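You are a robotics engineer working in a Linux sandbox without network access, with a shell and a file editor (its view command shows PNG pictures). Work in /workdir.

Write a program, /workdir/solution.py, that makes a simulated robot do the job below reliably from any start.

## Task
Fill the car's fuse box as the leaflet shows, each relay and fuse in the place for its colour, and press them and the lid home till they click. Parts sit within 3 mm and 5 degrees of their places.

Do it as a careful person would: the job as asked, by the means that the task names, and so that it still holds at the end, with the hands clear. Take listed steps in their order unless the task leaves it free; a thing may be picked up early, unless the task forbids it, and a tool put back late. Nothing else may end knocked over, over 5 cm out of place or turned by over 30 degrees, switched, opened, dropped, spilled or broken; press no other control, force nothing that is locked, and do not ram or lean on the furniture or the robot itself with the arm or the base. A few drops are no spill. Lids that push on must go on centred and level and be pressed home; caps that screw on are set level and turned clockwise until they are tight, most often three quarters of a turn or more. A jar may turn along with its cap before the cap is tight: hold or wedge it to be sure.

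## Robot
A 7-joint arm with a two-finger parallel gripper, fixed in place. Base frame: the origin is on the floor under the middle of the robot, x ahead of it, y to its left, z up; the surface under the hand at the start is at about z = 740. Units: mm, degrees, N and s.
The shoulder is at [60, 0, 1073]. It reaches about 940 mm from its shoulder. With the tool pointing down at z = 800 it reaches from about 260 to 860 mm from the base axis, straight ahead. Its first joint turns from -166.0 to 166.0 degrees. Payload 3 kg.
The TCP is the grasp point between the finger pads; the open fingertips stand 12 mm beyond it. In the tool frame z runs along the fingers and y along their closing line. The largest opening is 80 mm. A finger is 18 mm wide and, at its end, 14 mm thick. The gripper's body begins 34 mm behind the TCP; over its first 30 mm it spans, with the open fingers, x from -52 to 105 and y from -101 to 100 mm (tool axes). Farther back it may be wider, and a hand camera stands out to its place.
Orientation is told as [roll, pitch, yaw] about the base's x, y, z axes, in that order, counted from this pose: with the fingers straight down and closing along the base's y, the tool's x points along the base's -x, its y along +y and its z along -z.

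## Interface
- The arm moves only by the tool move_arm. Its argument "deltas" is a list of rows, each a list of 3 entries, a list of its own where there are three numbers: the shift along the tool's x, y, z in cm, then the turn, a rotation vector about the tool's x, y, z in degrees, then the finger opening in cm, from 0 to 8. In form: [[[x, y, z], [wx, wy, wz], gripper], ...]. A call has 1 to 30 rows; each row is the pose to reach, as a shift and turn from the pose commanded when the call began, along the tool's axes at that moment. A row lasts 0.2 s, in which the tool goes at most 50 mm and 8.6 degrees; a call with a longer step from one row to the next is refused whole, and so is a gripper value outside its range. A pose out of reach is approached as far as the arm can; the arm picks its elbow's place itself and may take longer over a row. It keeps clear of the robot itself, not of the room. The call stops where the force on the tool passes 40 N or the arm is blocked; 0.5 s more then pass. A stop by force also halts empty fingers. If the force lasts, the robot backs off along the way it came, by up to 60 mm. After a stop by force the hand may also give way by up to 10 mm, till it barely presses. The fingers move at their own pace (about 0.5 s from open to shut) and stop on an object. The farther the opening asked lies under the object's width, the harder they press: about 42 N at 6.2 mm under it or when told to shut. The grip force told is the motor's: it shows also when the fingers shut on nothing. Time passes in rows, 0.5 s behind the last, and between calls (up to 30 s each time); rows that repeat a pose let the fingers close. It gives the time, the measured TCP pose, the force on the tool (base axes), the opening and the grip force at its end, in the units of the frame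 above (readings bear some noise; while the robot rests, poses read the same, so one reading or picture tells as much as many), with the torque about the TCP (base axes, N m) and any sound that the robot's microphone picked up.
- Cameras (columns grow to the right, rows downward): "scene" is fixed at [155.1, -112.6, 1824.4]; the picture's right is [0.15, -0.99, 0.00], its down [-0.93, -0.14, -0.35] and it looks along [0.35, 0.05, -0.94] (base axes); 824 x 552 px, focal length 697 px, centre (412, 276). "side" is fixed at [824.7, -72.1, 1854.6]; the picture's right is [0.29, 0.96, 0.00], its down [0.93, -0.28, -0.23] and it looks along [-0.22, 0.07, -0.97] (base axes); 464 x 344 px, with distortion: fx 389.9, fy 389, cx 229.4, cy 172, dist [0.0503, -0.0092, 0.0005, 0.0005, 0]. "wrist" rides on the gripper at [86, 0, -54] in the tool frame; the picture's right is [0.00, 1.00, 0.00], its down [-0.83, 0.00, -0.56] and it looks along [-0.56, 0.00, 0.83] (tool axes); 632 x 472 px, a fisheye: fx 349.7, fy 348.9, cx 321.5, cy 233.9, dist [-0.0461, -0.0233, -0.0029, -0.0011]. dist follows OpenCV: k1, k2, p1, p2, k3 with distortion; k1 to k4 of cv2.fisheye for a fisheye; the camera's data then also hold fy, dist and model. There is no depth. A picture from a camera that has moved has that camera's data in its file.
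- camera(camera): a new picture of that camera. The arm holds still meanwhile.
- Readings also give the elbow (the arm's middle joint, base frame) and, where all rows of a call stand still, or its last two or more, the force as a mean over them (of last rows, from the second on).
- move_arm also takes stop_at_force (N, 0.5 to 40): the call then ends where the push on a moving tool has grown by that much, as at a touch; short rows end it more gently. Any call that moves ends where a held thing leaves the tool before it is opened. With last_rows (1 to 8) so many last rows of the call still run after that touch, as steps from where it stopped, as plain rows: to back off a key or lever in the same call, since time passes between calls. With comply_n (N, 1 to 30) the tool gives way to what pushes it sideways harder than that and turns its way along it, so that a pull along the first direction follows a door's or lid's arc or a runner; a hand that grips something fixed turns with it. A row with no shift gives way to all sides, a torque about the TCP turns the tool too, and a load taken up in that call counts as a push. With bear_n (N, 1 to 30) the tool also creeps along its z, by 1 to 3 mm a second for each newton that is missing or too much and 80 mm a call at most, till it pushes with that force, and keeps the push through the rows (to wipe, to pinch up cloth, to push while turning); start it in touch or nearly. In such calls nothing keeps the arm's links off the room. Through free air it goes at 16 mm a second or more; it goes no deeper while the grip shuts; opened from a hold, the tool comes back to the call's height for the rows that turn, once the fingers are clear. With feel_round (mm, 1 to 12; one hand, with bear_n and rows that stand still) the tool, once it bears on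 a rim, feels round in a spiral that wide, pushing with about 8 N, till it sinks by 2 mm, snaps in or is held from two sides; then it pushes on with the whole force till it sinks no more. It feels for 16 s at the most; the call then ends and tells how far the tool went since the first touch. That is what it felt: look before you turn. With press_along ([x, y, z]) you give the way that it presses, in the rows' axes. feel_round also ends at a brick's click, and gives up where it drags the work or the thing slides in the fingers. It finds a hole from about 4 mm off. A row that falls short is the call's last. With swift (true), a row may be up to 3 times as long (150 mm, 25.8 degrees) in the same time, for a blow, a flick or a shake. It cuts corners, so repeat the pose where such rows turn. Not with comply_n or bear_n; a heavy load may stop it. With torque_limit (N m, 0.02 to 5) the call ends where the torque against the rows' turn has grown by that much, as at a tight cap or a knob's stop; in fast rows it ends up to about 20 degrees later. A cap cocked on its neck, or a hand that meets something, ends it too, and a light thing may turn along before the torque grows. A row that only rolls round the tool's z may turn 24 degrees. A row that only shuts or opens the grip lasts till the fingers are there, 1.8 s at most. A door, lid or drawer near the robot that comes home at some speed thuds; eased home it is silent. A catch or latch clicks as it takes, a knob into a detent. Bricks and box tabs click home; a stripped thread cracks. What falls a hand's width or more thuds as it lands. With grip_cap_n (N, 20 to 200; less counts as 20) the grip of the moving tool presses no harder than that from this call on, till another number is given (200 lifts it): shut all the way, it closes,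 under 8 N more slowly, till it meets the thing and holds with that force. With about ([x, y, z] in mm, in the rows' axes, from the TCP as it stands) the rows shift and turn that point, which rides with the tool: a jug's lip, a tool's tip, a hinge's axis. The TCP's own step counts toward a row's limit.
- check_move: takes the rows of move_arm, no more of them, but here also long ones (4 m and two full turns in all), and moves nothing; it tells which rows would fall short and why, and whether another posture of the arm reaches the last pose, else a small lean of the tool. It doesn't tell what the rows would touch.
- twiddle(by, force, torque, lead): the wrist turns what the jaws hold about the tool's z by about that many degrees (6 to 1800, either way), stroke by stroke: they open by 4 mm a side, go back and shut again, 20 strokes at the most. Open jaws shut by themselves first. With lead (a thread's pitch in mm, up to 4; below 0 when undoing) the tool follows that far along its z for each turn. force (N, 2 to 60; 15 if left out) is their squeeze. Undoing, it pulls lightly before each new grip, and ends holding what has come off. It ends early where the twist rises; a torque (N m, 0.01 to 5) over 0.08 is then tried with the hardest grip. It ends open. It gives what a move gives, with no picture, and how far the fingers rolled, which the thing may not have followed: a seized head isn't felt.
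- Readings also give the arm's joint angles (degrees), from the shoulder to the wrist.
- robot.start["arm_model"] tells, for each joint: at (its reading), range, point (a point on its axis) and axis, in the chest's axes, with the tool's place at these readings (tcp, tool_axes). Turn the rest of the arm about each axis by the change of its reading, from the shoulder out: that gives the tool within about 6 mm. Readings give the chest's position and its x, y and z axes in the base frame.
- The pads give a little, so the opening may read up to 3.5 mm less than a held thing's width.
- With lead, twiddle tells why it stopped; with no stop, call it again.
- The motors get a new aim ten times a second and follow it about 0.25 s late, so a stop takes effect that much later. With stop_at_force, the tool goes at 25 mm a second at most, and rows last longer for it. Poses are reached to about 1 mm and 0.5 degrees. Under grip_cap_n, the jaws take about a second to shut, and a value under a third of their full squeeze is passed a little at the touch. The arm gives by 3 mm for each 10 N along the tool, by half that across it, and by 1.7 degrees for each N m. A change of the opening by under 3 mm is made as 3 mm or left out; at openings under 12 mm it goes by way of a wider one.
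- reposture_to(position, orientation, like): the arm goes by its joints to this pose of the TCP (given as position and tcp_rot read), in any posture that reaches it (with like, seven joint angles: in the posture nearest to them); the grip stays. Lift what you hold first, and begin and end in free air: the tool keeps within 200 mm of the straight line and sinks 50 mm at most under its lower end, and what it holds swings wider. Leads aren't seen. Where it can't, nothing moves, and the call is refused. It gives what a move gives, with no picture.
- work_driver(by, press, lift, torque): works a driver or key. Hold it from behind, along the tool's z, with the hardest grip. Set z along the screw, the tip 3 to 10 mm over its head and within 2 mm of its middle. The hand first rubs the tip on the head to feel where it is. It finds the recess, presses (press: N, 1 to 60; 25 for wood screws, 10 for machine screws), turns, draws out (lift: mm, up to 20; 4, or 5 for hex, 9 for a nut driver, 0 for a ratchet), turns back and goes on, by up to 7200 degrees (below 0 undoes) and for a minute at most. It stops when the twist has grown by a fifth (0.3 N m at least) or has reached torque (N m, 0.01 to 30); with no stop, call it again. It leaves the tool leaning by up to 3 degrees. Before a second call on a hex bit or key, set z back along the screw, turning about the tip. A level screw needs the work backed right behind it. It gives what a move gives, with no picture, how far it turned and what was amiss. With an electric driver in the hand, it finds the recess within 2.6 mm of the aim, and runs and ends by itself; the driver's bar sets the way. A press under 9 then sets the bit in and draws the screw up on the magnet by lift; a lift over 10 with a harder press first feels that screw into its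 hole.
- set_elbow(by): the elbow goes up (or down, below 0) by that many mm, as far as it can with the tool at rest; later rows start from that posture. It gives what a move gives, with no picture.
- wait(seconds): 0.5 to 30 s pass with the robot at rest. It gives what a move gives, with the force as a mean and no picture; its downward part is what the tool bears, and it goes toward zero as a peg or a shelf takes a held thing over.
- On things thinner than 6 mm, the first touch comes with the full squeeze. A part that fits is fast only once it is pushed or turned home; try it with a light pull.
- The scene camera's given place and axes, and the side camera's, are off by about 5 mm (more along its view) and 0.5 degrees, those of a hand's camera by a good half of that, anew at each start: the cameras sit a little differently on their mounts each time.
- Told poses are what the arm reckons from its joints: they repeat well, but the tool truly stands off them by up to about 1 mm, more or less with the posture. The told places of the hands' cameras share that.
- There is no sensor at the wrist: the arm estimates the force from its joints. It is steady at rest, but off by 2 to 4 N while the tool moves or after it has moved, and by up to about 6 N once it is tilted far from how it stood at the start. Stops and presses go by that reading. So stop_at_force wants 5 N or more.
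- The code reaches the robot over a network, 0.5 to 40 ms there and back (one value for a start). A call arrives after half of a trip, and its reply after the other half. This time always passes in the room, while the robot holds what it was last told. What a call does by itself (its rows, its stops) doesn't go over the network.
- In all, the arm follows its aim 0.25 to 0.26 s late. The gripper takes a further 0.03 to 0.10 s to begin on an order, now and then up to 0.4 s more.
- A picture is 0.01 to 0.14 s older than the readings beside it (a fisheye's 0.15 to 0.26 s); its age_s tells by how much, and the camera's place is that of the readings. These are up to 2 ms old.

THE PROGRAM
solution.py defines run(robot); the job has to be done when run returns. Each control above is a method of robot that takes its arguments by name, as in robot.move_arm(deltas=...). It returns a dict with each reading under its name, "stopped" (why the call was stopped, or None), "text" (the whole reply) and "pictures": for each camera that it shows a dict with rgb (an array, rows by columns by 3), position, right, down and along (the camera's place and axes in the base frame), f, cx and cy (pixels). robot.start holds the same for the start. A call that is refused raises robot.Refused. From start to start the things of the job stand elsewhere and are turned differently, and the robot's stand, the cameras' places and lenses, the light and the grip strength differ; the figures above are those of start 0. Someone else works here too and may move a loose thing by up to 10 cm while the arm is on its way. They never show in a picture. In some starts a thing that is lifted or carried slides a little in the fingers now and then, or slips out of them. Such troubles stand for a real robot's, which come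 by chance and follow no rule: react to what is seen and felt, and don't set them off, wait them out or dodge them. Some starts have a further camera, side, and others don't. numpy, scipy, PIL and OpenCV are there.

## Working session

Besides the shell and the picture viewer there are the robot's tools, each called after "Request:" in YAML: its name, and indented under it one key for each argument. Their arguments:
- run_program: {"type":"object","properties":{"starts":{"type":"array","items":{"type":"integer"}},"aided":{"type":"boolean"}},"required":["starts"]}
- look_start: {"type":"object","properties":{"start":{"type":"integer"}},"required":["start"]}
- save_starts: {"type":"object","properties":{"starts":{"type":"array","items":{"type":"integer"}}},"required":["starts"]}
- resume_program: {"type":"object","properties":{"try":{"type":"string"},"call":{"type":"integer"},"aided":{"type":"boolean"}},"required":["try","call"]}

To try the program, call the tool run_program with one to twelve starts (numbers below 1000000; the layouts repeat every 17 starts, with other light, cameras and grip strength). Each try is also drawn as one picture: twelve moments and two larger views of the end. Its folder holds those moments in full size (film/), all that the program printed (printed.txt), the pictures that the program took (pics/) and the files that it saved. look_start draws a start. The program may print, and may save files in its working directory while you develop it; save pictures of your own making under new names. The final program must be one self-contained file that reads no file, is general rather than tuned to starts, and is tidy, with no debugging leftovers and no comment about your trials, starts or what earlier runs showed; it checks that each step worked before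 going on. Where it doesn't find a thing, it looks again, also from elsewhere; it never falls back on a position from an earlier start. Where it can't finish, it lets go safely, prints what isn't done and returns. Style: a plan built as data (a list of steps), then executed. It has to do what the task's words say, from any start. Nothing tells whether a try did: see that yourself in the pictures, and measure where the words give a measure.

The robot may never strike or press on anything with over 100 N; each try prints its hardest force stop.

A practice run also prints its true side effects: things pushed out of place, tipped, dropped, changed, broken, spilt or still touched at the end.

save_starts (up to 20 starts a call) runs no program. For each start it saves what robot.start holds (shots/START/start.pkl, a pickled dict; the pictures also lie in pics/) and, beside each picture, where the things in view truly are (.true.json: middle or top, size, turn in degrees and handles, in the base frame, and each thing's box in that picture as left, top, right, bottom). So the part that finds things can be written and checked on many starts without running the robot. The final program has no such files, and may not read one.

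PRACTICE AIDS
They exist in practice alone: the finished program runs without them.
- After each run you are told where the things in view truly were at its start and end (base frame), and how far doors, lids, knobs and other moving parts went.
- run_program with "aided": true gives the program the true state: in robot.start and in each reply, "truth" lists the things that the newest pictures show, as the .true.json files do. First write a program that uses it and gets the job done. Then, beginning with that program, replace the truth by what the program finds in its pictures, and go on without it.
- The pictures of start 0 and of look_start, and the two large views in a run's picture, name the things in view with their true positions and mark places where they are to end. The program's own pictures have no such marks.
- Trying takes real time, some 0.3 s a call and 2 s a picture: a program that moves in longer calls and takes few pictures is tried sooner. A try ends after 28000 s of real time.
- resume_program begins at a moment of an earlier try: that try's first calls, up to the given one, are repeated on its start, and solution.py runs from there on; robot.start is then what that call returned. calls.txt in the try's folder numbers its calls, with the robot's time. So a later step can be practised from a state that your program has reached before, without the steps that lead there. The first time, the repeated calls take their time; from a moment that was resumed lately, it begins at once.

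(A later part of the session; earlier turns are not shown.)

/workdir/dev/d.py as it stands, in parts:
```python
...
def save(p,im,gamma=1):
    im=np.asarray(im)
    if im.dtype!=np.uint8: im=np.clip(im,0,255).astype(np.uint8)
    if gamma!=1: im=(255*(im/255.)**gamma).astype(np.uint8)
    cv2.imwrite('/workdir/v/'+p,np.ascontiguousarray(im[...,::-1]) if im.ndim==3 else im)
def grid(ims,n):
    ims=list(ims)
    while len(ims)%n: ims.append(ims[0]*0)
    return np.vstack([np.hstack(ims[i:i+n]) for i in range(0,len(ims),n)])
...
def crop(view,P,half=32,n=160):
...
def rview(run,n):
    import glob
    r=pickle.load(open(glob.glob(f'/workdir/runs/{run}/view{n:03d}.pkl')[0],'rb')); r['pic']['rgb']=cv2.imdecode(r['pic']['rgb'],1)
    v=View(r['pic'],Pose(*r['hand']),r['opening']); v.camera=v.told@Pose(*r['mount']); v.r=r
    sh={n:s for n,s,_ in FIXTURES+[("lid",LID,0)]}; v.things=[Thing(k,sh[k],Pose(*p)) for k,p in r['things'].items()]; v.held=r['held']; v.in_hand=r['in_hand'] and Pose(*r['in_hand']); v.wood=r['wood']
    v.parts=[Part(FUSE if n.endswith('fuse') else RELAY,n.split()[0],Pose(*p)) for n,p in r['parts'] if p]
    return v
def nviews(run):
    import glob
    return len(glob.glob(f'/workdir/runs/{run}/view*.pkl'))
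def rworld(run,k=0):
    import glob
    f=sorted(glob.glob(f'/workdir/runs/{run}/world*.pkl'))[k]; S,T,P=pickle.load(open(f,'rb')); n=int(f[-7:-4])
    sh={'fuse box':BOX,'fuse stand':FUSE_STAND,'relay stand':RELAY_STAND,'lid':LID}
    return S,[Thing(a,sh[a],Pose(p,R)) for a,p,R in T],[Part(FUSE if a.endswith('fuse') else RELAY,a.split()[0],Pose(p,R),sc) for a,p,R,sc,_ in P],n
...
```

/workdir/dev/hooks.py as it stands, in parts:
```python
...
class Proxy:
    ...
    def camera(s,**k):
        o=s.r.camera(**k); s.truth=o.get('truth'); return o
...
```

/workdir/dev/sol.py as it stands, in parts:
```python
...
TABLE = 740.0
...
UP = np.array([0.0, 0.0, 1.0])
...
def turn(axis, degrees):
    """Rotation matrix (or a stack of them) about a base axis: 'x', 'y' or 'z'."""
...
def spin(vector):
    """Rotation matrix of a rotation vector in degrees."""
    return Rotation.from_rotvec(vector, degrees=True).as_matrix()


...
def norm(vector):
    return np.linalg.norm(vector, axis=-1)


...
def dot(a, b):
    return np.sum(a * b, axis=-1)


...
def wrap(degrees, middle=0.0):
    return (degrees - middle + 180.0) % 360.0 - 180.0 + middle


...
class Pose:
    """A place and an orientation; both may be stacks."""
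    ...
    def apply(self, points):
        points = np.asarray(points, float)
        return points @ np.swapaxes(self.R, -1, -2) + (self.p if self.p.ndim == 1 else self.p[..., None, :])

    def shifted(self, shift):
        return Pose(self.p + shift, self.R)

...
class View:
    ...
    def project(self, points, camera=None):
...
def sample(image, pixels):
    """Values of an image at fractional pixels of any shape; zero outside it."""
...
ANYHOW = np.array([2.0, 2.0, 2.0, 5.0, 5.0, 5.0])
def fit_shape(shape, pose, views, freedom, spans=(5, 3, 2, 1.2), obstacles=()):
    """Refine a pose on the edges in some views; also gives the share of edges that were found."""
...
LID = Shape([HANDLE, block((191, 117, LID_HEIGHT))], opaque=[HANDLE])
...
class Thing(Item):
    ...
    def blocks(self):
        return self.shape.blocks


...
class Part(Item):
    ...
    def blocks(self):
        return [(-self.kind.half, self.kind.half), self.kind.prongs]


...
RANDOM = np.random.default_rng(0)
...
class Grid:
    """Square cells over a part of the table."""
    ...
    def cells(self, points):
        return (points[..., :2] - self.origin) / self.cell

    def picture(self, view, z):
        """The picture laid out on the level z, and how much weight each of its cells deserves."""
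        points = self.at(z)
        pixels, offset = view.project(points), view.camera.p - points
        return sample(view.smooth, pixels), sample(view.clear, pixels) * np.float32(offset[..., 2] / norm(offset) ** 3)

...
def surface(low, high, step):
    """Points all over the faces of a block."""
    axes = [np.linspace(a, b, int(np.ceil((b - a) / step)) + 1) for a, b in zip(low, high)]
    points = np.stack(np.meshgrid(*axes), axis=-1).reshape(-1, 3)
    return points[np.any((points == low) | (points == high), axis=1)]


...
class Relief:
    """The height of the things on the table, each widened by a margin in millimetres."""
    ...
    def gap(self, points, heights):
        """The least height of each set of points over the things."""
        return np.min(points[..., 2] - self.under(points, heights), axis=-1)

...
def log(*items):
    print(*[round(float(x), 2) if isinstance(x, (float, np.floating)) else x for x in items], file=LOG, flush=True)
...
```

Request:
run_program:
  starts: [17,18,19,20,22,23,24,25,26,27,28,29]
  aided: true

```text
start 17: the program ran to its end; ended at 161 s after 120 calls; force stops 0; side effects: none; picture: runs/032_start17/film.png
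truly, at the start (base frame, mm): fuse box middle [605.0, 20.0, 765.0], turned -90.0 degrees; blue fuse middle [695.0, 279.0, 748.0], turned -3.0 degrees; orange fuse middle [456.0, 261.0, 744.0], turned -33.0 degrees; yellow fuse middle [645.0, 220.0, 767.0], turned -90.0 degrees; green fuse middle [524.0, 241.0, 744.0], turned -141.0 degrees; yellow fuse middle [585.0, 300.0, 767.0], turned -90.0 degrees; red fuse middle [645.0, 340.0, 767.0], turned -90.0 degrees; green fuse middle [695.0, 383.0, 744.0], turned 170.0 degrees; orange fuse middle [459.0, 173.0, 744.0], turned 27.0 degrees; white relay middle [489.0, -332.0, 750.0], turned -16.0 degrees; black relay middle [555.0, -165.0, 768.0], turned -90.0 degrees; blue relay middle [733.0, -133.0, 756.0], turned 68.0 degrees; black relay middle [498.0, -380.0, 750.0], turned 162.0 degrees; green relay middle [555.0, -265.0, 768.0], turned -90.0 degrees; clear lid middle [713.0, -335.0, 777.0], turned -127.0 degrees; relay stand middle [630.0, -265.0, 750.0], turned -90.0 degrees
truly, at the end (base frame, mm): fuse box middle [605.0, 20.0, 765.0], turned -90.0 degrees; blue fuse middle [695.0, 279.0, 748.0], turned -3.0 degrees; orange fuse middle [456.0, 261.0, 744.0], turned -33.0 degrees; yellow fuse middle [645.0, 220.0, 767.0], turned -90.0 degrees; green fuse middle [524.0, 241.0, 744.0], turned -141.0 degrees; yellow fuse middle [585.0, 300.0, 767.0], turned -90.0 degrees; red fuse middle [645.0, 340.0, 767.0], turned -90.0 degrees; green fuse middle [695.0, 383.0, 744.0], turned 170.0 degrees; orange fuse middle [459.0, 173.0, 744.0], turned 27.0 degrees; white relay middle [489.0, -332.0, 750.0], turned -16.0 degrees; black relay middle [555.0, -165.0, 768.0], turned -90.0 degrees; blue relay middle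 [733.0, -133.0, 756.0], turned 68.0 degrees; black relay middle [498.0, -380.0, 750.0], turned 162.0 degrees; green relay middle [555.0, -265.0, 768.0], turned -90.0 degrees; clear lid middle [605.0, 20.0, 805.0], turned -90.0 degrees

start 18: the program ran to its end; ended at 164 s after 124 calls; force stops 0; side effects: none; picture: runs/032_start18/film.png
truly, at the start (base frame, mm): fuse box middle [491.0, 397.0, 765.0], turned 26.0 degrees; blue fuse middle [285.0, 506.0, 744.0], turned -170.0 degrees; orange fuse middle [215.0, 630.0, 744.0], turned -145.0 degrees; yellow fuse middle [370.0, 479.0, 747.0], turned -65.0 degrees; green fuse middle [279.0, 619.0, 767.0], turned -45.0 degrees; yellow fuse middle [364.0, 708.0, 744.0], turned 115.0 degrees; red fuse middle [473.0, 567.0, 744.0], turned -29.0 degrees; green fuse middle [411.0, 651.0, 744.0], turned -177.0 degrees; orange fuse middle [364.0, 534.0, 767.0], turned -45.0 degrees; white relay middle [734.0, 26.0, 750.0], turned -26.0 degrees; black relay middle [564.0, 232.0, 750.0], turned 94.0 degrees; blue relay middle [683.0, 345.0, 758.0], turned 136.0 degrees; black relay middle [674.0, 93.0, 750.0], turned 99.0 degrees; green relay middle [688.0, 175.0, 768.0], turned -44.0 degrees; clear lid middle [843.0, 243.0, 780.0], turned -150.0 degrees; relay stand middle [740.0, 229.0, 750.0], turned -44.0 degrees
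truly, at the end (base frame, mm): fuse box middle [491.0, 397.0, 765.0], turned 26.0 degrees; blue fuse middle [285.0, 506.0, 744.0], turned -170.0 degrees; orange fuse middle [215.0, 630.0, 744.0], turned -145.0 degrees; yellow fuse middle [370.0, 479.0, 747.0], turned -65.0 degrees; green fuse middle [279.0, 619.0, 767.0], turned -45.0 degrees; yellow fuse middle [364.0, 708.0, 744.0], turned 115.0 degrees; red fuse middle [473.0, 567.0, 744.0], turned -29.0 degrees; green fuse middle [411.0, 651.0, 744.0], turned -177.0 degrees; orange fuse middle [364.0, 534.0, 767.0], turned -45.0 degrees; white relay middle [734.0, 26.0, 750.0], turned -26.0 degrees; black relay middle [564.0, 232.0, 750.0], turned 94.0 degrees; blue relay middle [683.0, 345.0, 758.0], turned 141.0 degrees; black relay middle [674.0, 93.0, 750.0], turned 99.0 degrees; green relay middle [688.0, 175.0, 768.0], turned -44.0 degrees; clear lid middle [487.0, 394.0, 813.0], turned -154.0 degrees

start 19: the program ran to its end; ended at 166 s after 122 calls; force stops 0; side effects: none; picture: runs/032_start19/film.png
truly, at the start (base frame, mm): fuse box middle [578.0, 398.0, 765.0], turned 41.0 degrees; blue fuse middle [395.0, 679.0, 767.0], turned -46.0 degrees; orange fuse middle [380.0, 608.0, 767.0], turned -46.0 degrees; yellow fuse middle [451.0, 621.0, 767.0], turned -46.0 degrees; green fuse middle [324.0, 666.0, 767.0], turned -46.0 degrees; yellow fuse middle [338.0, 741.0, 748.0], turned 132.0 degrees; red fuse middle [421.0, 725.0, 747.0], turned 8.0 degrees; green fuse middle [423.0, 650.0, 767.0], turned -46.0 degrees; orange fuse middle [481.0, 659.0, 747.0], turned 44.0 degrees; white relay middle [695.0, 109.0, 750.0], turned -78.0 degrees; black relay middle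 [594.0, 236.0, 750.0], turned 135.0 degrees; blue relay middle [698.0, 234.0, 768.0], turned -48.0 degrees; black relay middle [761.0, 50.0, 750.0], turned 108.0 degrees; green relay middle [732.0, 197.0, 768.0], turned -48.0 degrees; clear lid middle [817.0, 275.0, 780.0], turned -48.0 degrees; fuse stand middle [387.0, 644.0, 751.0], turned -46.0 degrees
truly, at the end (base frame, mm): fuse box middle [578.0, 398.0, 765.0], turned 41.0 degrees; blue fuse middle [395.0, 679.0, 767.0], turned -46.0 degrees; orange fuse middle [380.0, 608.0, 767.0], turned -46.0 degrees; yellow fuse middle [451.0, 621.0, 767.0], turned -46.0 degrees; green fuse middle [324.0, 666.0, 767.0], turned -46.0 degrees; yellow fuse middle [338.0, 741.0, 748.0], turned 132.0 degrees; red fuse middle [421.0, 725.0, 747.0], turned 8.0 degrees; green fuse middle [423.0, 650.0, 767.0], turned -46.0 degrees; orange fuse middle [481.0, 659.0, 747.0], turned 44.0 degrees; white relay middle [695.0, 109.0, 750.0], turned -78.0 degrees; black relay middle [594.0, 236.0, 750.0], turned 135.0 degrees; blue relay middle [698.0, 234.0, 768.0], turned -48.0 degrees; black relay middle [761.0, 50.0, 750.0], turned 108.0 degrees; green relay middle [732.0, 197.0, 768.0], turned -48.0 degrees; clear lid middle [600.0, 505.0, 795.0], turned -180.0 degrees

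start 20: the program ran to its end; ended at 171 s after 125 calls; force stops 0; side effects: none; picture: runs/032_start20/film.png
truly, at the start (base frame, mm): fuse box middle [605.0, -130.0, 765.0], turned -90.0 degrees; blue fuse middle [533.0, 223.0, 744.0], turned -81.0 degrees; orange fuse middle [638.0, 24.0, 744.0], turned 80.0 degrees; yellow fuse middle [645.0, 70.0, 767.0], turned -90.0 degrees; green fuse middle [699.0, 46.0, 744.0], turned -113.0 degrees; yellow fuse middle [585.0, 150.0, 767.0], turned -90.0 degrees; red fuse middle [645.0, 190.0, 767.0], turned -90.0 degrees; green fuse middle [602.0, 242.0, 744.0], turned -41.0 degrees; orange fuse middle [532.0, 130.0, 744.0], turned -112.0 degrees; white relay middle [555.0, -465.0, 768.0], turned -90.0 degrees; black relay middle [546.0, -276.0, 750.0], turned -5.0 degrees; blue relay middle [663.0, -283.0, 756.0], turned 90.0 degrees; black relay middle [469.0, -498.0, 750.0], turned 165.0 degrees; green relay middle [555.0, -415.0, 768.0], turned -90.0 degrees; clear lid middle [691.0, -479.0, 780.0], turned -122.0 degrees; fuse stand middle [615.0, 130.0, 751.0], turned -90.0 degrees
truly, at the end (base frame, mm): fuse box middle [605.0, -130.0, 765.0], turned -90.0 degrees; blue fuse middle [533.0, 223.0, 744.0], turned -81.0 degrees; orange fuse middle [638.0, 24.0, 744.0], turned 80.0 degrees; yellow fuse middle [645.0, 70.0, 767.0], turned -90.0 degrees; green fuse middle [699.0, 46.0, 744.0], turned -113.0 degrees; yellow fuse middle [585.0, 150.0, 767.0], turned -90.0 degrees; red fuse middle [645.0, 190.0, 767.0], turned -90.0 degrees; green fuse middle [602.0, 242.0, 744.0], turned -41.0 degrees; orange fuse middle [532.0, 130.0, 744.0], turned -112.0 degrees; white relay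 middle [555.0, -465.0, 768.0], turned -90.0 degrees; black relay middle [546.0, -276.0, 750.0], turned -5.0 degrees; blue relay middle [736.0, -236.0, 750.0], turned 83.0 degrees; black relay middle [469.0, -498.0, 750.0], turned 165.0 degrees; green relay middle [554.0, -415.0, 769.0], turned -90.0 degrees; clear lid middle [611.0, -355.0, 803.0], turned 105.0 degrees

start 22: the program ran to its end; ended at 174 s after 119 calls; force stops 0; side effects: none; picture: runs/032_start22/film.png
truly, at the start (base frame, mm): fuse box middle [414.0, 513.0, 765.0], turned -45.0 degrees; blue fuse middle [179.0, 791.0, 747.0], turned 135.0 degrees; orange fuse middle [315.0, 765.0, 744.0], turned 52.0 degrees; yellow fuse middle [215.0, 822.0, 751.0], turned 154.0 degrees; green fuse middle [201.0, 630.0, 747.0], turned -137.0 degrees; yellow fuse middle [202.0, 697.0, 767.0], turned -45.0 degrees; red fuse middle [216.0, 767.0, 767.0], turned -45.0 degrees; green fuse middle [355.0, 716.0, 744.0], turned 175.0 degrees; orange fuse middle [103.0, 541.0, 744.0], turned 113.0 degrees; white relay middle [722.0, 230.0, 756.0], turned -56.0 degrees; black relay middle [466.0, 324.0, 750.0], turned 127.0 degrees; blue relay middle [542.0, 413.0, 758.0], turned 128.0 degrees; black relay middle [605.0, 184.0, 754.0], turned -135.0 degrees; green relay middle [580.0, 276.0, 768.0], turned -45.0 degrees; clear lid middle [661.0, 357.0, 780.0], turned -45.0 degrees
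truly, at the end (base frame, mm): fuse box middle [414.0, 513.0, 765.0], turned -45.0 degrees; blue fuse middle [179.0, 791.0, 747.0], turned 135.0 degrees; orange fuse middle [315.0, 765.0, 744.0], turned 52.0 degrees; yellow fuse middle [215.0, 822.0, 751.0], turned 154.0 degrees; green fuse middle [201.0, 630.0, 747.0], turned -137.0 degrees; yellow fuse middle [202.0, 697.0, 767.0], turned -45.0 degrees; red fuse middle [216.0, 767.0, 767.0], turned -45.0 degrees; green fuse middle [355.0, 716.0, 744.0], turned 175.0 degrees; orange fuse middle [103.0, 541.0, 744.0], turned 113.0 degrees; white relay middle [722.0, 230.0, 756.0], turned -56.0 degrees; black relay middle [466.0, 324.0, 750.0], turned 127.0 degrees; blue relay middle [542.0, 413.0, 758.0], turned 130.0 degrees; black relay middle [605.0, 184.0, 754.0], turned -135.0 degrees; green relay middle [580.0, 276.0, 768.0], turned -45.0 degrees; clear lid middle [414.0, 513.0, 805.0], turned -45.0 degrees

start 23: the program ran to its end; ended at 162 s after 118 calls; force stops 0; side effects: none; picture: runs/032_start23/film.png
truly, at the start (base frame, mm): fuse box middle [603.0, 415.0, 765.0], turned -65.0 degrees; blue fuse middle [491.0, 532.0, 749.0], turned -45.0 degrees; orange fuse middle [511.0, 625.0, 744.0], turned 122.0 degrees; yellow fuse middle [477.0, 576.0, 767.0], turned -45.0 degrees; green fuse middle [294.0, 616.0, 747.0], turned 131.0 degrees; yellow fuse middle [457.0, 496.0, 749.0], turned -47.0 degrees; red fuse middle [392.0, 661.0, 767.0], turned -45.0 degrees; green fuse middle [499.0, 670.0, 744.0], turned 22.0 degrees; orange fuse middle [435.0, 534.0, 767.0], turned -45.0 degrees; white relay middle [747.0, 100.0, 750.0], turned -17.0 degrees; black relay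 middle [633.0, 206.0, 750.0], turned 133.0 degrees; blue relay middle [738.0, 201.0, 768.0], turned -47.0 degrees; black relay middle [825.0, 36.0, 750.0], turned 65.0 degrees; green relay middle [772.0, 165.0, 768.0], turned -47.0 degrees; clear lid middle [923.0, 227.0, 780.0], turned -8.0 degrees; fuse stand middle [414.0, 597.0, 751.0], turned -45.0 degrees
truly, at the end (base frame, mm): fuse box middle [603.0, 415.0, 765.0], turned -65.0 degrees; blue fuse middle [491.0, 532.0, 749.0], turned -45.0 degrees; orange fuse middle [511.0, 625.0, 744.0], turned 122.0 degrees; yellow fuse middle [477.0, 576.0, 767.0], turned -45.0 degrees; green fuse middle [294.0, 616.0, 747.0], turned 131.0 degrees; yellow fuse middle [457.0, 496.0, 749.0], turned -47.0 degrees; red fuse middle [392.0, 661.0, 767.0], turned -45.0 degrees; green fuse middle [499.0, 670.0, 744.0], turned 22.0 degrees; orange fuse middle [435.0, 534.0, 767.0], turned -45.0 degrees; white relay middle [747.0, 100.0, 750.0], turned -17.0 degrees; black relay middle [633.0, 206.0, 750.0], turned 133.0 degrees; blue relay middle [738.0, 201.0, 768.0], turned -47.0 degrees; black relay middle [825.0, 36.0, 750.0], turned 65.0 degrees; green relay middle [772.0, 165.0, 768.0], turned -47.0 degrees; clear lid middle [664.0, 437.0, 805.0], turned 97.0 degrees

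start 24: the program ran to its end; ended at 165 s after 123 calls; force stops 0; side effects: none; picture: runs/032_start24/film.png
truly, at the start (base frame, mm): fuse box middle [665.0, 66.0, 765.0], turned -90.0 degrees; blue fuse middle [680.0, 226.0, 748.0], turned -78.0 degrees; orange fuse middle [651.0, 450.0, 744.0], turned 75.0 degrees; yellow fuse middle [586.0, 390.0, 767.0], turned -87.0 degrees; green fuse middle [564.0, 462.0, 744.0], turned 62.0 degrees; yellow fuse middle [557.0, 225.0, 750.0], turned -49.0 degrees; red fuse middle [645.0, 390.0, 767.0], turned -90.0 degrees; green fuse middle [487.0, 364.0, 744.0], turned 121.0 degrees; orange fuse middle [696.0, 273.0, 744.0], turned 97.0 degrees; white relay middle [479.0, -285.0, 750.0], turned -42.0 degrees; black relay middle [555.0, -115.0, 768.0], turned -90.0 degrees; blue relay middle [555.0, -165.0, 768.0], turned -90.0 degrees; black relay middle [502.0, -344.0, 750.0], turned -40.0 degrees; green relay middle [695.0, -81.0, 755.0], turned 94.0 degrees; clear lid middle [699.0, -315.0, 777.0], turned -130.0 degrees; fuse stand middle [615.0, 330.0, 751.0], turned -90.0 degrees
truly, at the end (base frame, mm): fuse box middle [665.0, 66.0, 765.0], turned -90.0 degrees; blue fuse middle [680.0, 226.0, 748.0], turned -78.0 degrees; orange fuse middle [651.0, 450.0, 744.0], turned 75.0 degrees; yellow fuse middle [586.0, 390.0, 767.0], turned -87.0 degrees; green fuse middle [564.0, 462.0, 744.0], turned 62.0 degrees; yellow fuse middle [557.0, 225.0, 750.0], turned -49.0 degrees; red fuse middle [645.0, 390.0, 767.0], turned -90.0 degrees; green fuse middle [487.0, 364.0, 744.0], turned 121.0 degrees; orange fuse middle [696.0, 273.0, 744.0], turned 97.0 degrees; white relay middle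 [479.0, -285.0, 750.0], turned -42.0 degrees; black relay middle [555.0, -115.0, 768.0], turned -90.0 degrees; blue relay middle [555.0, -165.0, 768.0], turned -90.0 degrees; black relay middle [502.0, -344.0, 750.0], turned -40.0 degrees; green relay middle [695.0, -81.0, 755.0], turned 94.0 degrees; clear lid middle [676.0, 36.0, 822.0], turned -122.0 degrees; relay stand middle [630.0, -214.0, 750.0], turned -90.0 degrees

start 25: the program ran to its end; ended at 206 s after 132 calls; force stops 0; side effects: none; picture: runs/032_start25/film.png
truly, at the start (base frame, mm): fuse box middle [605.0, -80.0, 765.0], turned -90.0 degrees; blue fuse middle [556.0, 285.0, 748.0], turned 91.0 degrees; orange fuse middle [581.0, 64.0, 744.0], turned -155.0 degrees; yellow fuse middle [660.0, 71.0, 744.0], turned -4.0 degrees; green fuse middle [610.0, 285.0, 747.0], turned 85.0 degrees; yellow fuse middle [701.0, 154.0, 744.0], turned -95.0 degrees; red fuse middle [649.0, 282.0, 749.0], turned 90.0 degrees; green fuse middle [645.0, 160.0, 767.0], turned -90.0 degrees; orange fuse middle [716.0, 231.0, 744.0], turned 67.0 degrees; white relay middle [612.0, -504.0, 752.0], turned -94.0 degrees; black relay middle [549.0, -225.0, 752.0], turned 86.0 degrees; blue relay middle [555.0, -315.0, 768.0], turned -90.0 degrees; black relay middle [505.0, -488.0, 750.0], turned -13.0 degrees; green relay middle [555.0, -365.0, 768.0], turned -90.0 degrees; clear lid middle [670.0, -365.0, 780.0], turned -90.0 degrees; relay stand middle [630.0, -365.0, 750.0], turned -90.0 degrees
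truly, at the end (base frame, mm): fuse box middle [605.0, -80.0, 765.0], turned -90.0 degrees; blue fuse middle [556.0, 285.0, 748.0], turned 91.0 degrees; orange fuse middle [581.0, 64.0, 744.0], turned -155.0 degrees; yellow fuse middle [660.0, 71.0, 744.0], turned -4.0 degrees; green fuse middle [610.0, 285.0, 747.0], turned 85.0 degrees; yellow fuse middle [701.0, 154.0, 744.0], turned -95.0 degrees; red fuse middle [649.0, 282.0, 749.0], turned 90.0 degrees; green fuse middle [645.0, 160.0, 767.0], turned -90.0 degrees; orange fuse middle [716.0, 231.0, 744.0], turned 67.0 degrees; white relay middle [612.0, -504.0, 752.0], turned -94.0 degrees; black relay middle [547.0, -226.0, 752.0], turned 90.0 degrees; blue relay middle [555.0, -315.0, 768.0], turned -90.0 degrees; black relay middle [505.0, -488.0, 750.0], turned -13.0 degrees; green relay middle [555.0, -365.0, 768.0], turned -90.0 degrees; clear lid middle [582.0, -125.0, 816.0], turned 93.0 degrees; relay stand middle [630.0, -365.0, 750.0], turned -90.0 degrees

start 26: the program ran to its end; ended at 168 s after 127 calls; force stops 0; side effects: none; picture: runs/032_start26/film.png
truly, at the start (base frame, mm): fuse box middle [484.0, 513.0, 765.0], turned -45.0 degrees; blue fuse middle [262.0, 792.0, 755.0], turned 135.0 degrees; orange fuse middle [420.0, 719.0, 744.0], turned -80.0 degrees; yellow fuse middle [369.0, 774.0, 744.0], turned -177.0 degrees; green fuse middle [202.0, 691.0, 744.0], turned 32.0 degrees; yellow fuse middle [272.0, 697.0, 767.0], turned -45.0 degrees; red fuse middle [395.0, 641.0, 747.0], turned -100.0 degrees; green fuse middle [309.0, 823.0, 744.0], turned 151.0 degrees; orange fuse middle [329.0, 640.0, 767.0], turned -45.0 degrees; white relay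 middle [650.0, 156.0, 750.0], turned -111.0 degrees; black relay middle [524.0, 314.0, 750.0], turned -36.0 degrees; blue relay middle [615.0, 311.0, 768.0], turned -45.0 degrees; black relay middle [721.0, 148.0, 750.0], turned -89.0 degrees; green relay middle [675.0, 307.0, 758.0], turned 37.0 degrees; clear lid middle [815.0, 350.0, 780.0], turned -127.0 degrees
truly, at the end (base frame, mm): fuse box middle [484.0, 513.0, 765.0], turned -45.0 degrees; blue fuse middle [252.0, 812.0, 744.0], turned 139.0 degrees; orange fuse middle [420.0, 719.0, 744.0], turned -80.0 degrees; yellow fuse middle [369.0, 774.0, 744.0], turned -177.0 degrees; green fuse middle [202.0, 691.0, 744.0], turned 165.0 degrees; yellow fuse middle [273.0, 697.0, 768.0], turned -45.0 degrees; red fuse middle [389.0, 633.0, 744.0], turned 61.0 degrees; green fuse middle [309.0, 823.0, 744.0], turned 151.0 degrees; orange fuse middle [331.0, 641.0, 769.0], turned -44.0 degrees; white relay middle [650.0, 156.0, 750.0], turned -111.0 degrees; black relay middle [524.0, 314.0, 750.0], turned -36.0 degrees; blue relay middle [615.0, 311.0, 768.0], turned -45.0 degrees; black relay middle [721.0, 148.0, 750.0], turned -89.0 degrees; green relay middle [675.0, 307.0, 758.0], turned -175.0 degrees; clear lid middle [323.0, 708.0, 788.0], turned -44.0 degrees

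start 27: the program ran to its end; ended at 163 s after 123 calls; force stops 0; side effects: none; picture: runs/032_start27/film.png
truly, at the start (base frame, mm): fuse box middle [605.0, -130.0, 765.0], turned -90.0 degrees; blue fuse middle [708.0, 246.0, 744.0], turned -9.0 degrees; orange fuse middle [585.0, 110.0, 767.0], turned -90.0 degrees; yellow fuse middle [642.0, 24.0, 747.0], turned -151.0 degrees; green fuse middle [713.0, 157.0, 744.0], turned -158.0 degrees; yellow fuse middle [708.0, 64.0, 744.0], turned -123.0 degrees; red fuse middle [576.0, 22.0, 744.0], turned 144.0 degrees; green fuse middle [537.0, 185.0, 749.0], turned 178.0 degrees; orange fuse middle [585.0, 70.0, 767.0], turned -90.0 degrees; white relay middle [515.0, -560.0, 750.0], turned 102.0 degrees; black relay middle [555.0, -315.0, 768.0], turned -90.0 degrees; blue relay middle [702.0, -297.0, 758.0], turned 73.0 degrees; black relay middle [484.0, -479.0, 750.0], turned 178.0 degrees; green relay middle [749.0, -381.0, 754.0], turned 0.0 degrees; clear lid middle [718.0, -490.0, 779.0], turned 16.0 degrees; relay stand middle [630.0, -415.0, 750.0], turned -90.0 degrees
truly, at the end (base frame, mm): fuse box middle [605.0, -130.0, 765.0], turned -90.0 degrees; blue fuse middle [708.0, 246.0, 744.0], turned -9.0 degrees; orange fuse middle [585.0, 110.0, 767.0], turned -90.0 degrees; yellow fuse middle [642.0, 24.0, 747.0], turned -151.0 degrees; green fuse middle [713.0, 157.0, 744.0], turned -158.0 degrees; yellow fuse middle [708.0, 64.0, 744.0], turned -123.0 degrees; red fuse middle [576.0, 22.0, 744.0], turned 144.0 degrees; green fuse middle [537.0, 185.0, 749.0], turned 178.0 degrees; orange fuse middle [585.0, 70.0, 767.0], turned -90.0 degrees; white relay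 middle [515.0, -560.0, 750.0], turned 102.0 degrees; black relay middle [555.0, -315.0, 768.0], turned -90.0 degrees; blue relay middle [702.0, -297.0, 758.0], turned 78.0 degrees; black relay middle [484.0, -479.0, 750.0], turned 178.0 degrees; green relay middle [749.0, -381.0, 754.0], turned -2.0 degrees; clear lid middle [518.0, -130.0, 795.0], turned 90.0 degrees

start 28: the program ran to its end; ended at 167 s after 125 calls; force stops 0; side effects: none; picture: runs/032_start28/film.png
truly, at the start (base frame, mm): fuse box middle [605.0, -15.0, 765.0], turned 0.0 degrees; blue fuse middle [484.0, 368.0, 744.0], turned -92.0 degrees; orange fuse middle [437.0, 139.0, 744.0], turned -31.0 degrees; yellow fuse middle [626.0, 340.0, 744.0], turned 118.0 degrees; green fuse middle [585.0, 290.0, 767.0], turned -90.0 degrees; yellow fuse middle [696.0, 193.0, 747.0], turned -8.0 degrees; red fuse middle [645.0, 290.0, 767.0], turned -90.0 degrees; green fuse middle [645.0, 210.0, 767.0], turned -90.0 degrees; orange fuse middle [534.0, 185.0, 747.0], turned -139.0 degrees; white relay middle [460.0, -402.0, 750.0], turned -100.0 degrees; black relay middle [486.0, -185.0, 750.0], turned -118.0 degrees; blue relay middle [555.0, -265.0, 768.0], turned -90.0 degrees; black relay middle [514.0, -423.0, 752.0], turned -180.0 degrees; green relay middle [555.0, -315.0, 768.0], turned -90.0 degrees; clear lid middle [670.0, -315.0, 780.0], turned -90.0 degrees
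truly, at the end (base frame, mm): fuse box middle [605.0, -15.0, 765.0], turned 0.0 degrees; blue fuse middle [484.0, 368.0, 744.0], turned -92.0 degrees; orange fuse middle [437.0, 139.0, 744.0], turned -31.0 degrees; yellow fuse middle [626.0, 340.0, 744.0], turned 118.0 degrees; green fuse middle [585.0, 290.0, 767.0], turned -90.0 degrees; yellow fuse middle [697.0, 193.0, 747.0], turned -8.0 degrees; red fuse middle [645.0, 290.0, 767.0], turned -90.0 degrees; green fuse middle [645.0, 210.0, 767.0], turned -90.0 degrees; orange fuse middle [534.0, 186.0, 747.0], turned -139.0 degrees; white relay middle [460.0, -402.0, 750.0], turned -100.0 degrees; black relay middle [486.0, -185.0, 750.0], turned -118.0 degrees; blue relay middle [555.0, -265.0, 768.0], turned -90.0 degrees; black relay middle [514.0, -423.0, 752.0], turned -180.0 degrees; green relay middle [555.0, -315.0, 768.0], turned -90.0 degrees; clear lid middle [592.0, 173.0, 796.0], turned -180.0 degrees; fuse stand middle [615.0, 231.0, 751.0], turned -90.0 degrees

start 29: the program ran to its end; ended at 131 s after 95 calls; force stops 0; side effects: none; picture: runs/032_start29/film.png
truly, at the start (base frame, mm): fuse box middle [484.0, 442.0, 765.0], turned -45.0 degrees; blue fuse middle [345.0, 716.0, 744.0], turned 159.0 degrees; orange fuse middle [258.0, 751.0, 744.0], turned 39.0 degrees; yellow fuse middle [380.0, 541.0, 744.0], turned 29.0 degrees; green fuse middle [244.0, 654.0, 767.0], turned -45.0 degrees; yellow fuse middle [191.0, 687.0, 744.0], turned 133.0 degrees; red fuse middle [428.0, 610.0, 749.0], turned -5.0 degrees; green fuse middle [343.0, 640.0, 767.0], turned -45.0 degrees; orange fuse middle [403.0, 573.0, 744.0], turned 35.0 degrees; white relay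 middle [658.0, 124.0, 750.0], turned 108.0 degrees; black relay middle [580.0, 276.0, 768.0], turned -45.0 degrees; blue relay middle [615.0, 366.0, 753.0], turned 135.0 degrees; black relay middle [698.0, 93.0, 754.0], turned -123.0 degrees; green relay middle [651.0, 205.0, 768.0], turned -45.0 degrees; clear lid middle [817.0, 266.0, 778.0], turned 80.0 degrees; fuse stand middle [308.0, 633.0, 751.0], turned -45.0 degrees
truly, at the end (base frame, mm): fuse box middle [484.0, 442.0, 765.0], turned -45.0 degrees; blue fuse middle [345.0, 716.0, 744.0], turned 159.0 degrees; orange fuse middle [258.0, 751.0, 744.0], turned 39.0 degrees; yellow fuse middle [380.0, 541.0, 744.0], turned 29.0 degrees; green fuse middle [244.0, 654.0, 767.0], turned -45.0 degrees; yellow fuse middle [191.0, 687.0, 744.0], turned 133.0 degrees; red fuse middle [428.0, 610.0, 749.0], turned -5.0 degrees; green fuse middle [343.0, 640.0, 767.0], turned -45.0 degrees; orange fuse middle [403.0, 573.0, 744.0], turned 35.0 degrees; white relay middle [658.0, 124.0, 750.0], turned 108.0 degrees; black relay middle [580.0, 276.0, 768.0], turned -45.0 degrees; blue relay middle [615.0, 366.0, 753.0], turned 135.0 degrees; black relay middle [698.0, 93.0, 754.0], turned -123.0 degrees; green relay middle [650.0, 205.0, 768.0], turned -45.0 degrees; clear lid middle [333.0, 375.0, 782.0], turned 146.0 degrees; fuse stand middle [308.0, 633.0, 751.0], turned -45.0 degrees
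```

```bash
cd /workdir; export OMP_NUM_THREADS=1 OPENBLAS_NUM_THREADS=1; for f in runs/032_*/log.txt; do echo $(basename $(dirname $f)) $(awk '/CHAOS/{c=1} c&&/^found|^!!!!!/{print}' $f | sed 's/found //; s/\[[^]]*\]//; s/stand//' | tr '\n' ';' | sed 's/  */ /g' | cut -c1-170); done; cat > dev/t43.py <<'EOF'
from d import *
ims=[]
for s in (17,18,19,20,23,24,25,26,27,28,29,22):
    run=f'032_start{s}'; V=[rview(run,n) for n in range(14,min(26,nviews(run)))]
    t=[t for v in V[::-1] for t in (v.r['truth'] or []) if 'lid' in t['name']][0]
    c=np.array(t['centre'],float); v=min(V[2:],key=lambda v:norm(v.project(c[None])[0]-v.centre))
    ims.append(crop(v,c,150,300)[0]); cv2.putText(ims[-1],str(s),(4,16),0,.6,(255,255,255),2)
print(t)
save('a.png',grid(ims,4),.8)
EOF
cd dev; python3 t43.py
```

```text
032_start17 !!!!! chaos;box -89.91 0.52;fuse 90.02 0.75;relay -90.0 0.77;lid 87.43 0.24;lid 85.58 0.23;lid 85.63 0.23;!!!!! the lid is nowhere to be seen;
032_start18 !!!!! chaos;box 26.37 0.54;fuse 134.96 0.72;relay -43.66 0.81;lid 137.76 0.27;lid 137.85 0.26;lid 136.77 0.26;
032_start19 !!!!! chaos;box 41.18 0.67;fuse 134.2 0.72;relay -47.53 0.77;lid 124.17 0.22;lid 116.43 0.23;lid 116.46 0.23;!!!!! the lid is nowhere to be seen;
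032_start20 !!!!! chaos;box -89.99 0.69;fuse 90.11 0.71;relay -89.97 0.7;lid 82.14 0.2;lid 83.33 0.22;lid 91.45 0.15;!!!!! the lid is nowhere to be seen;
032_start22 !!!!! chaos;box -45.0 0.57;fuse 134.94 0.78;relay -45.02 0.76;lid 145.47 0.25;lid 145.11 0.27;lid 145.05 0.27;
032_start23 !!!!! chaos;box -64.52 0.63;fuse 135.04 0.64;relay -46.8 0.73;lid 139.24 0.23;lid 139.04 0.24;lid 139.58 0.23;!!!!! the lid is nowhere to be seen;
032_start24 !!!!! chaos;box -90.2 0.67;fuse 90.02 0.72;relay -89.92 0.77;lid 81.48 0.29;lid 85.11 0.24;lid 71.66 0.24;!!!!! the lid is nowhere to be seen;
032_start25 !!!!! chaos;box -89.94 0.59;fuse 90.06 0.8;relay -89.96 0.79;lid 62.7 0.25;lid 79.87 0.25;lid 79.72 0.26;
032_start26 !!!!! chaos;box -44.87 0.68;fuse 134.93 0.73;relay -44.99 0.81;lid 127.49 0.24;lid 127.55 0.25;lid 125.86 0.24;!!!!! the lid is nowhere to be seen;
032_start27 !!!!! chaos;box -89.92 0.54;fuse 90.24 0.61;relay -89.89 0.75;lid 89.97 0.24;lid 90.3 0.24;lid 90.28 0.25;!!!!! the lid is nowhere to be seen;
032_start28 !!!!! chaos;box -0.19 0.67;fuse 90.02 0.52;relay -90.01 0.77;lid 69.83 0.23;lid 70.44 0.23;lid 71.79 0.23;!!!!! the lid is nowhere to be seen;
032_start29 !!!!! chaos;box -45.03 0.69;fuse 134.95 0.76;relay -45.04 0.73;lid 145.77 0.61;
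{'name': 'clear lid', 'centre': [414.0, 513.0, 805.0], 'size': [191.0, 117.0, 65.0], 'yaw': -45.0, 'tilt': 0, 'foot_top_z': [772.0, 837.0]}
```

View /workdir/v/a.png

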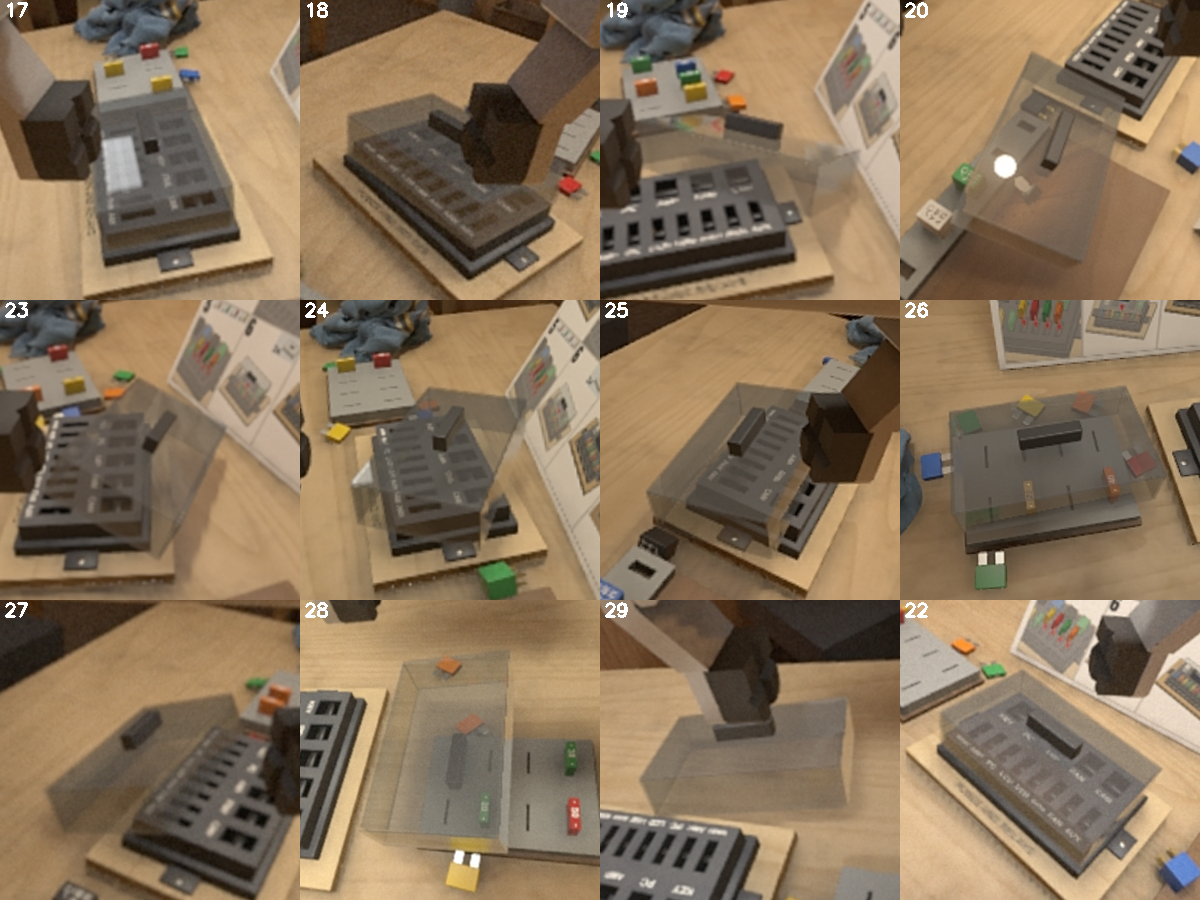

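```bash
cd /workdir; export OMP_NUM_THREADS=1 OPENBLAS_NUM_THREADS=1; nproc; cat > dev/t44.py <<'EOF'
from d import *
import sys
from multiprocessing import Pool
def field(grid, views, z, faint):
    total, weights = 0, 1e-9
    for view in views:
        rgb, weight = grid.picture(view, z)
        weight = np.sqrt(cv2.erode(weight, np.ones((3, 3))))
        gx, gy = (cv2.Sobel(np.log(rgb + 25), -1, dx, 1 - dx, scale=1 / 8) for dx in (1, 0))
        xx, yy, xy = dot(gx, gx), dot(gy, gy), dot(gx, gy)
        total, weights = total + weight * (yy - xx - 2j * xy) / (xx + yy + faint ** 2), weights + weight
    return np.complex64(total / (weights + 0.15 * np.max(weights)))
def fallen(last, views, things, around, faint=.05, hw=2):
    relief=Relief(around,things)
    grid=Grid(last.p,240,2.5); levels=TABLE+np.arange(10,150,2.5)
    volume=np.array([field(grid,views,z,faint) for z in levels])
    top=(LID.tangents[:,2]==0)&(LID.points[:,2]>40)&((LID.points[:,2]>60)|(np.abs(LID.points[:,:2])>35).any(axis=1))
    top&=(np.arange(len(top))%2==0)|(LID.points[:,2]>60)
    P,Tn=LID.points[top],LID.tangents[top]; W=np.where(P[:,2]>60,hw,1.)
    shell=surface(*LID.blocks[1],24); shell=shell[(shell[:,2]>0)|(np.abs(shell[:,:2])>[95,58]).any(axis=1)]
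    def score(poses,vol):
        pts=poses.apply(P); t=Tn@np.swapaxes(poses.R,1,2); t=np.complex64(t[...,0]-1j*t[...,1])**2
        c=np.clip(np.rint(grid.cells(pts)),0,192).astype(int); z=np.clip(np.rint((pts[...,2]-levels[0])/2.5),0,len(levels)-1).astype(int)
        return (vol[z,c[...,1],c[...,0]]*t).real@W/W.sum()
    n=60000
    R=spin(RANDOM.normal(size=(n,3))*[1,1,0]*RANDOM.choice([3,10,20],(n,1)))@turn('z',last.yaw+RANDOM.normal(size=n)*12)
    poses=Pose(last.p+RANDOM.normal(size=(n,3))*[1,1,0]*RANDOM.choice([10,30],(n,1))-R[:,:,2]*30,R)
    poses=poses.shifted(-relief.gap(poses.apply(shell),cv2.erode(relief.tight,np.ones((9,9))))[:,None]*UP)
    for blur,count,size in ((2,300,4),(1,60,2)):
        vol=ndimage.gaussian_filter(volume,blur)
        poses=poses[np.argsort(-score(poses,vol))[:count]]
        for s in size*.85**np.arange(10):
            steps=RANDOM.normal(size=(count,12,6))*s*RANDOM.choice([.4,1],(count,12,1)); steps[:,0]=0
            trials=Pose((poses.p[:,None]+steps[...,:3]).reshape(-1,3),spin(.7*steps[...,3:].reshape(-1,3))@np.repeat(poses.R,12,axis=0))
            sc=score(trials,vol).reshape(count,12); poses=trials[np.arange(count)*12+sc.argmax(1)]
    sc=sc.max(1); o=np.argsort(-sc); chosen=[]
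    for k in o:
        if all(norm(poses.p[k]-poses.p[j])>8 for j in chosen): chosen.append(k)
    return [fit_shape(LID,poses[k],views,ANYHOW,(4,3,2,1.5),things)+(sc[k],) for k in chosen[:4]]
def one(s):
    run=f'032_start{s}'; N=nviews(run); L=open(f'/workdir/runs/{run}/log.txt').read().splitlines(); k=[i for i,l in enumerate(L) if 'CHAOS' in l][0]
    n0=int([l for l in L[k:] if l.startswith('view')][0].split()[1]); V=[rview(run,n) for n in range(n0,min(N,n0+19))]
    t=[t for v in V[::-1] for t in (v.r['truth'] or []) if 'lid' in t['name']][0]; c=np.array(t['centre'],float)
    v=V[0]; last=[x for x in v.things if x.name=='lid'][0].pose; things=[x for x in v.things if x.name!='lid']
    V=[v for v in V if sample(v.clear,v.project(c[None]))[0]]; V.sort(key=lambda v:norm(v.camera.p-c)); V=V[:7]
    t0=time.time(); fits=fallen(last,V,things,rworld(run)[0],*eval(sys.argv[1]))
    return f"{s} tilt {t['tilt']} moved {norm((last.p-c)[:2]):.0f} {wrap(2*(last.yaw-t['yaw']))/2:.0f} t{time.time()-t0:.0f} | "+' | '.join(f"e{norm(p.apply([0,0,32.5])-c):.0f} y{wrap(2*(p.yaw-t['yaw']))/2:.0f} t{np.degrees(np.arccos(p.R[2,2])):.0f} q{q:.2f} s{sc:.2f}" for p,q,sc in fits)
if __name__=='__main__':
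    for r in Pool(4).map(one,(17,18,19,20,22,23,24,25,26,27,28,29)): print(r)
EOF
cd dev; python3 t44.py "(.05,2)"; python3 t44.py "(.025,2)"
```

```text
1
17 tilt 0 moved 3 0 t7 | e1 y-0 t0 q0.62 s0.42 | e11 y1 t10 q0.37 s0.41
18 tilt 6 moved 4 1 t7 | e1 y0 t6 q0.66 s0.41
19 tilt 26 moved 8 0 t6 | e1 y0 t26 q0.58 s0.42
20 tilt 19 moved 7 -9 t7 | e1 y-0 t19 q0.54 s0.46
22 tilt 0 moved 4 -0 t7 | e1 y-0 t0 q0.56 s0.40 | e13 y1 t10 q0.37 s0.40
23 tilt 26 moved 43 6 t7 | e1 y-0 t26 q0.47 s0.36 | e75 y18 t1 q0.35 s0.35 | e1 y-0 t26 q0.46 s0.29
24 tilt 0 moved 2 0 t7 | e1 y-0 t0 q0.61 s0.38
25 tilt 15 moved 20 -2 t6 | e1 y-0 t15 q0.64 s0.41
26 tilt 8 moved 16 -1 t8 | e1 y0 t8 q0.58 s0.46
27 tilt 26 moved 62 -1 t7 | e1 y0 t26 q0.54 s0.40 | e1 y0 t26 q0.55 s0.38 | e1 y0 t26 q0.55 s0.38 | e6 y-0 t14 q0.30 s0.35
28 tilt 173 moved 127 6 t7 | e85 y0 t61 q0.26 s0.38 | e90 y-2 t60 q0.18 s0.36 | e91 y1 t54 q0.18 s0.34 | e84 y4 t53 q0.17 s0.34
29 tilt 10 moved 5 4 t7 | e1 y-0 t10 q0.58 s0.49
17 tilt 0 moved 3 0 t8 | e1 y-0 t0 q0.62 s0.47 | e13 y1 t10 q0.34 s0.47 | e11 y0 t10 q0.36 s0.45
18 tilt 6 moved 4 1 t7 | e1 y0 t6 q0.66 s0.46
19 tilt 26 moved 8 0 t8 | e1 y0 t26 q0.58 s0.46
20 tilt 19 moved 7 -9 t8 | e1 y-0 t19 q0.54 s0.52
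22 tilt 0 moved 4 -0 t7 | e1 y-0 t0 q0.56 s0.46 | e13 y1 t10 q0.37 s0.46 | e12 y1 t7 q0.33 s0.43
23 tilt 26 moved 43 6 t8 | e1 y-0 t26 q0.48 s0.41 | e73 y19 t5 q0.40 s0.40 | e1 y0 t26 q0.45 s0.33
24 tilt 0 moved 2 0 t7 | e1 y-0 t0 q0.62 s0.42
25 tilt 15 moved 20 -2 t7 | e1 y-0 t15 q0.64 s0.47
26 tilt 8 moved 16 -1 t7 | e1 y0 t8 q0.58 s0.52
27 tilt 26 moved 62 -1 t7 | e1 y0 t26 q0.54 s0.46 | e1 y0 t26 q0.54 s0.43 | e1 y0 t26 q0.54 s0.40 | e1 y0 t26 q0.55 s0.40
28 tilt 173 moved 127 6 t7 | e84 y-2 t57 q0.19 s0.41 | e82 y2 t54 q0.17 s0.38 | e94 y-0 t69 q0.21 s0.36 | e84 y0 t54 q0.19 s0.36
29 tilt 10 moved 5 4 t7 | e1 y-0 t10 q0.58 s0.57
```

```bash
cd /workdir; for r in 031_start17 023_start30 023_start31 022_start24; do awk '/^close/{c=1} c' runs/$r/log.txt | sed 's/  */ /g' | cut -c1-90 | head -12; done; grep -h "lid" runs/032_start17/printed.txt | head; grep -h "^  press" runs/0[23]*/log.txt | grep -o "\['.*\]" | sort | uniq -c
```

```text
close [605.4 19.16 832.79]
 push [-0. 0.14 7.31] [-0.7 -0.6 -1.7]
 push [-0.1 0.04 5.21] [ 0. 0.1 -2.1]
 push [-0.2 0.44 2.81] [-0.4 -0.1 -2.1]
 push [-0.1 0.34 2.01] [2.2 0.8 1.6]
 push [0.1 0.44 1.81] [-0.6 -1.1 6.6]
 push [0.2 0.34 1.71] [-1.1 0.3 12.4]
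 push [0.4 0.24 1.41] [-2.8 0.2 16.7]
 push [0.1 0.74 0.51] [-1.5 1.9 18.6]
 press [0.1 0.74 0.51] [-1.5 1.9 18.6] 13.9 ['snap'] None
===== take the hand away
close [484.43 441.84 833.48]
 push [0.07 0.06 7.82] [-1.1 -1.8 0.2]
 push [-0.13 -0.04 5.62] [-0.6 -2. 0.8]
 push [0.07 0.16 3.32] [-0.8 -1.8 0.3]
 push [-0.13 0.26 1.72] [-0.4 -1.7 1.2]
 push [-0.03 0.26 1.52] [-2.8 -1.1 7.5]
 push [-0.13 0.16 1.42] [-2.5 -0.9 11. ]
 push [-0.13 0.26 1.42] [-0.8 -1.2 14. ]
 push [0.27 0.16 1.02] [-4. -2.3 19.7]
 push [-0.63 0.46 0.22] [-1.9 -0.3 19.5]
 press [-0.63 0.46 0.22] [-1.9 -0.3 19.5] 13.9 ['snap'] None
===== take the hand away
close [ 401.02 -439.46 833.54]
 push [-0.02 -0.04 7.86] [1.7 0.2 0.7]
 push [-0.22 0.26 4.66] [ 1.9 -0.5 0.1]
 push [-0.02 -0.34 3.36] [ 1.1 1.5 -0.2]
 push [-0.02 -0.04 1.56] [ 0.9 -0.2 0.9]
 push [ 0.08 -0.04 1.46] [-0.2 1.1 7.5]
 push [-0.02 -0.14 1.36] [ 0.8 2.2 11.3]
 push [ 0.08 -0.14 1.36] [ 0.4 1.3 15.2]
 push [0.18 0.56 0.16] [ 1.1 3.8 19.1]
 press [0.18 0.56 0.16] [ 1.1 3.8 19.1] 13.7 ['snap'] None
===== take the hand away
close [665.66 66.17 833.03]
 push [ 0.24 -0.17 8.57] [-2.3 1.3 0.8]
 push [-0.06 -0.27 6.17] [-1.4 1.3 1.6]
 push [-0.26 -0.67 3.37] [-1.6 2. 1.8]
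 push [ 0.04 -0.17 2.27] [-3. 1.8 4.6]
 push [-0.06 0.33 1.57] [-4.4 1.4 8. ]
 push [-0.16 0.33 1.47] [-3.7 1.7 11.4]
 push [-0.16 0.33 1.37] [-5.1 1.3 15.4]
 push [-0.36 0.83 0.37] [-6.3 3.1 19.4]
 press [-0.36 0.83 0.37] [-6.3 3.1 19.4] 13.8 ['snap'] None
===== take the hand away
    332 ['snap']
```

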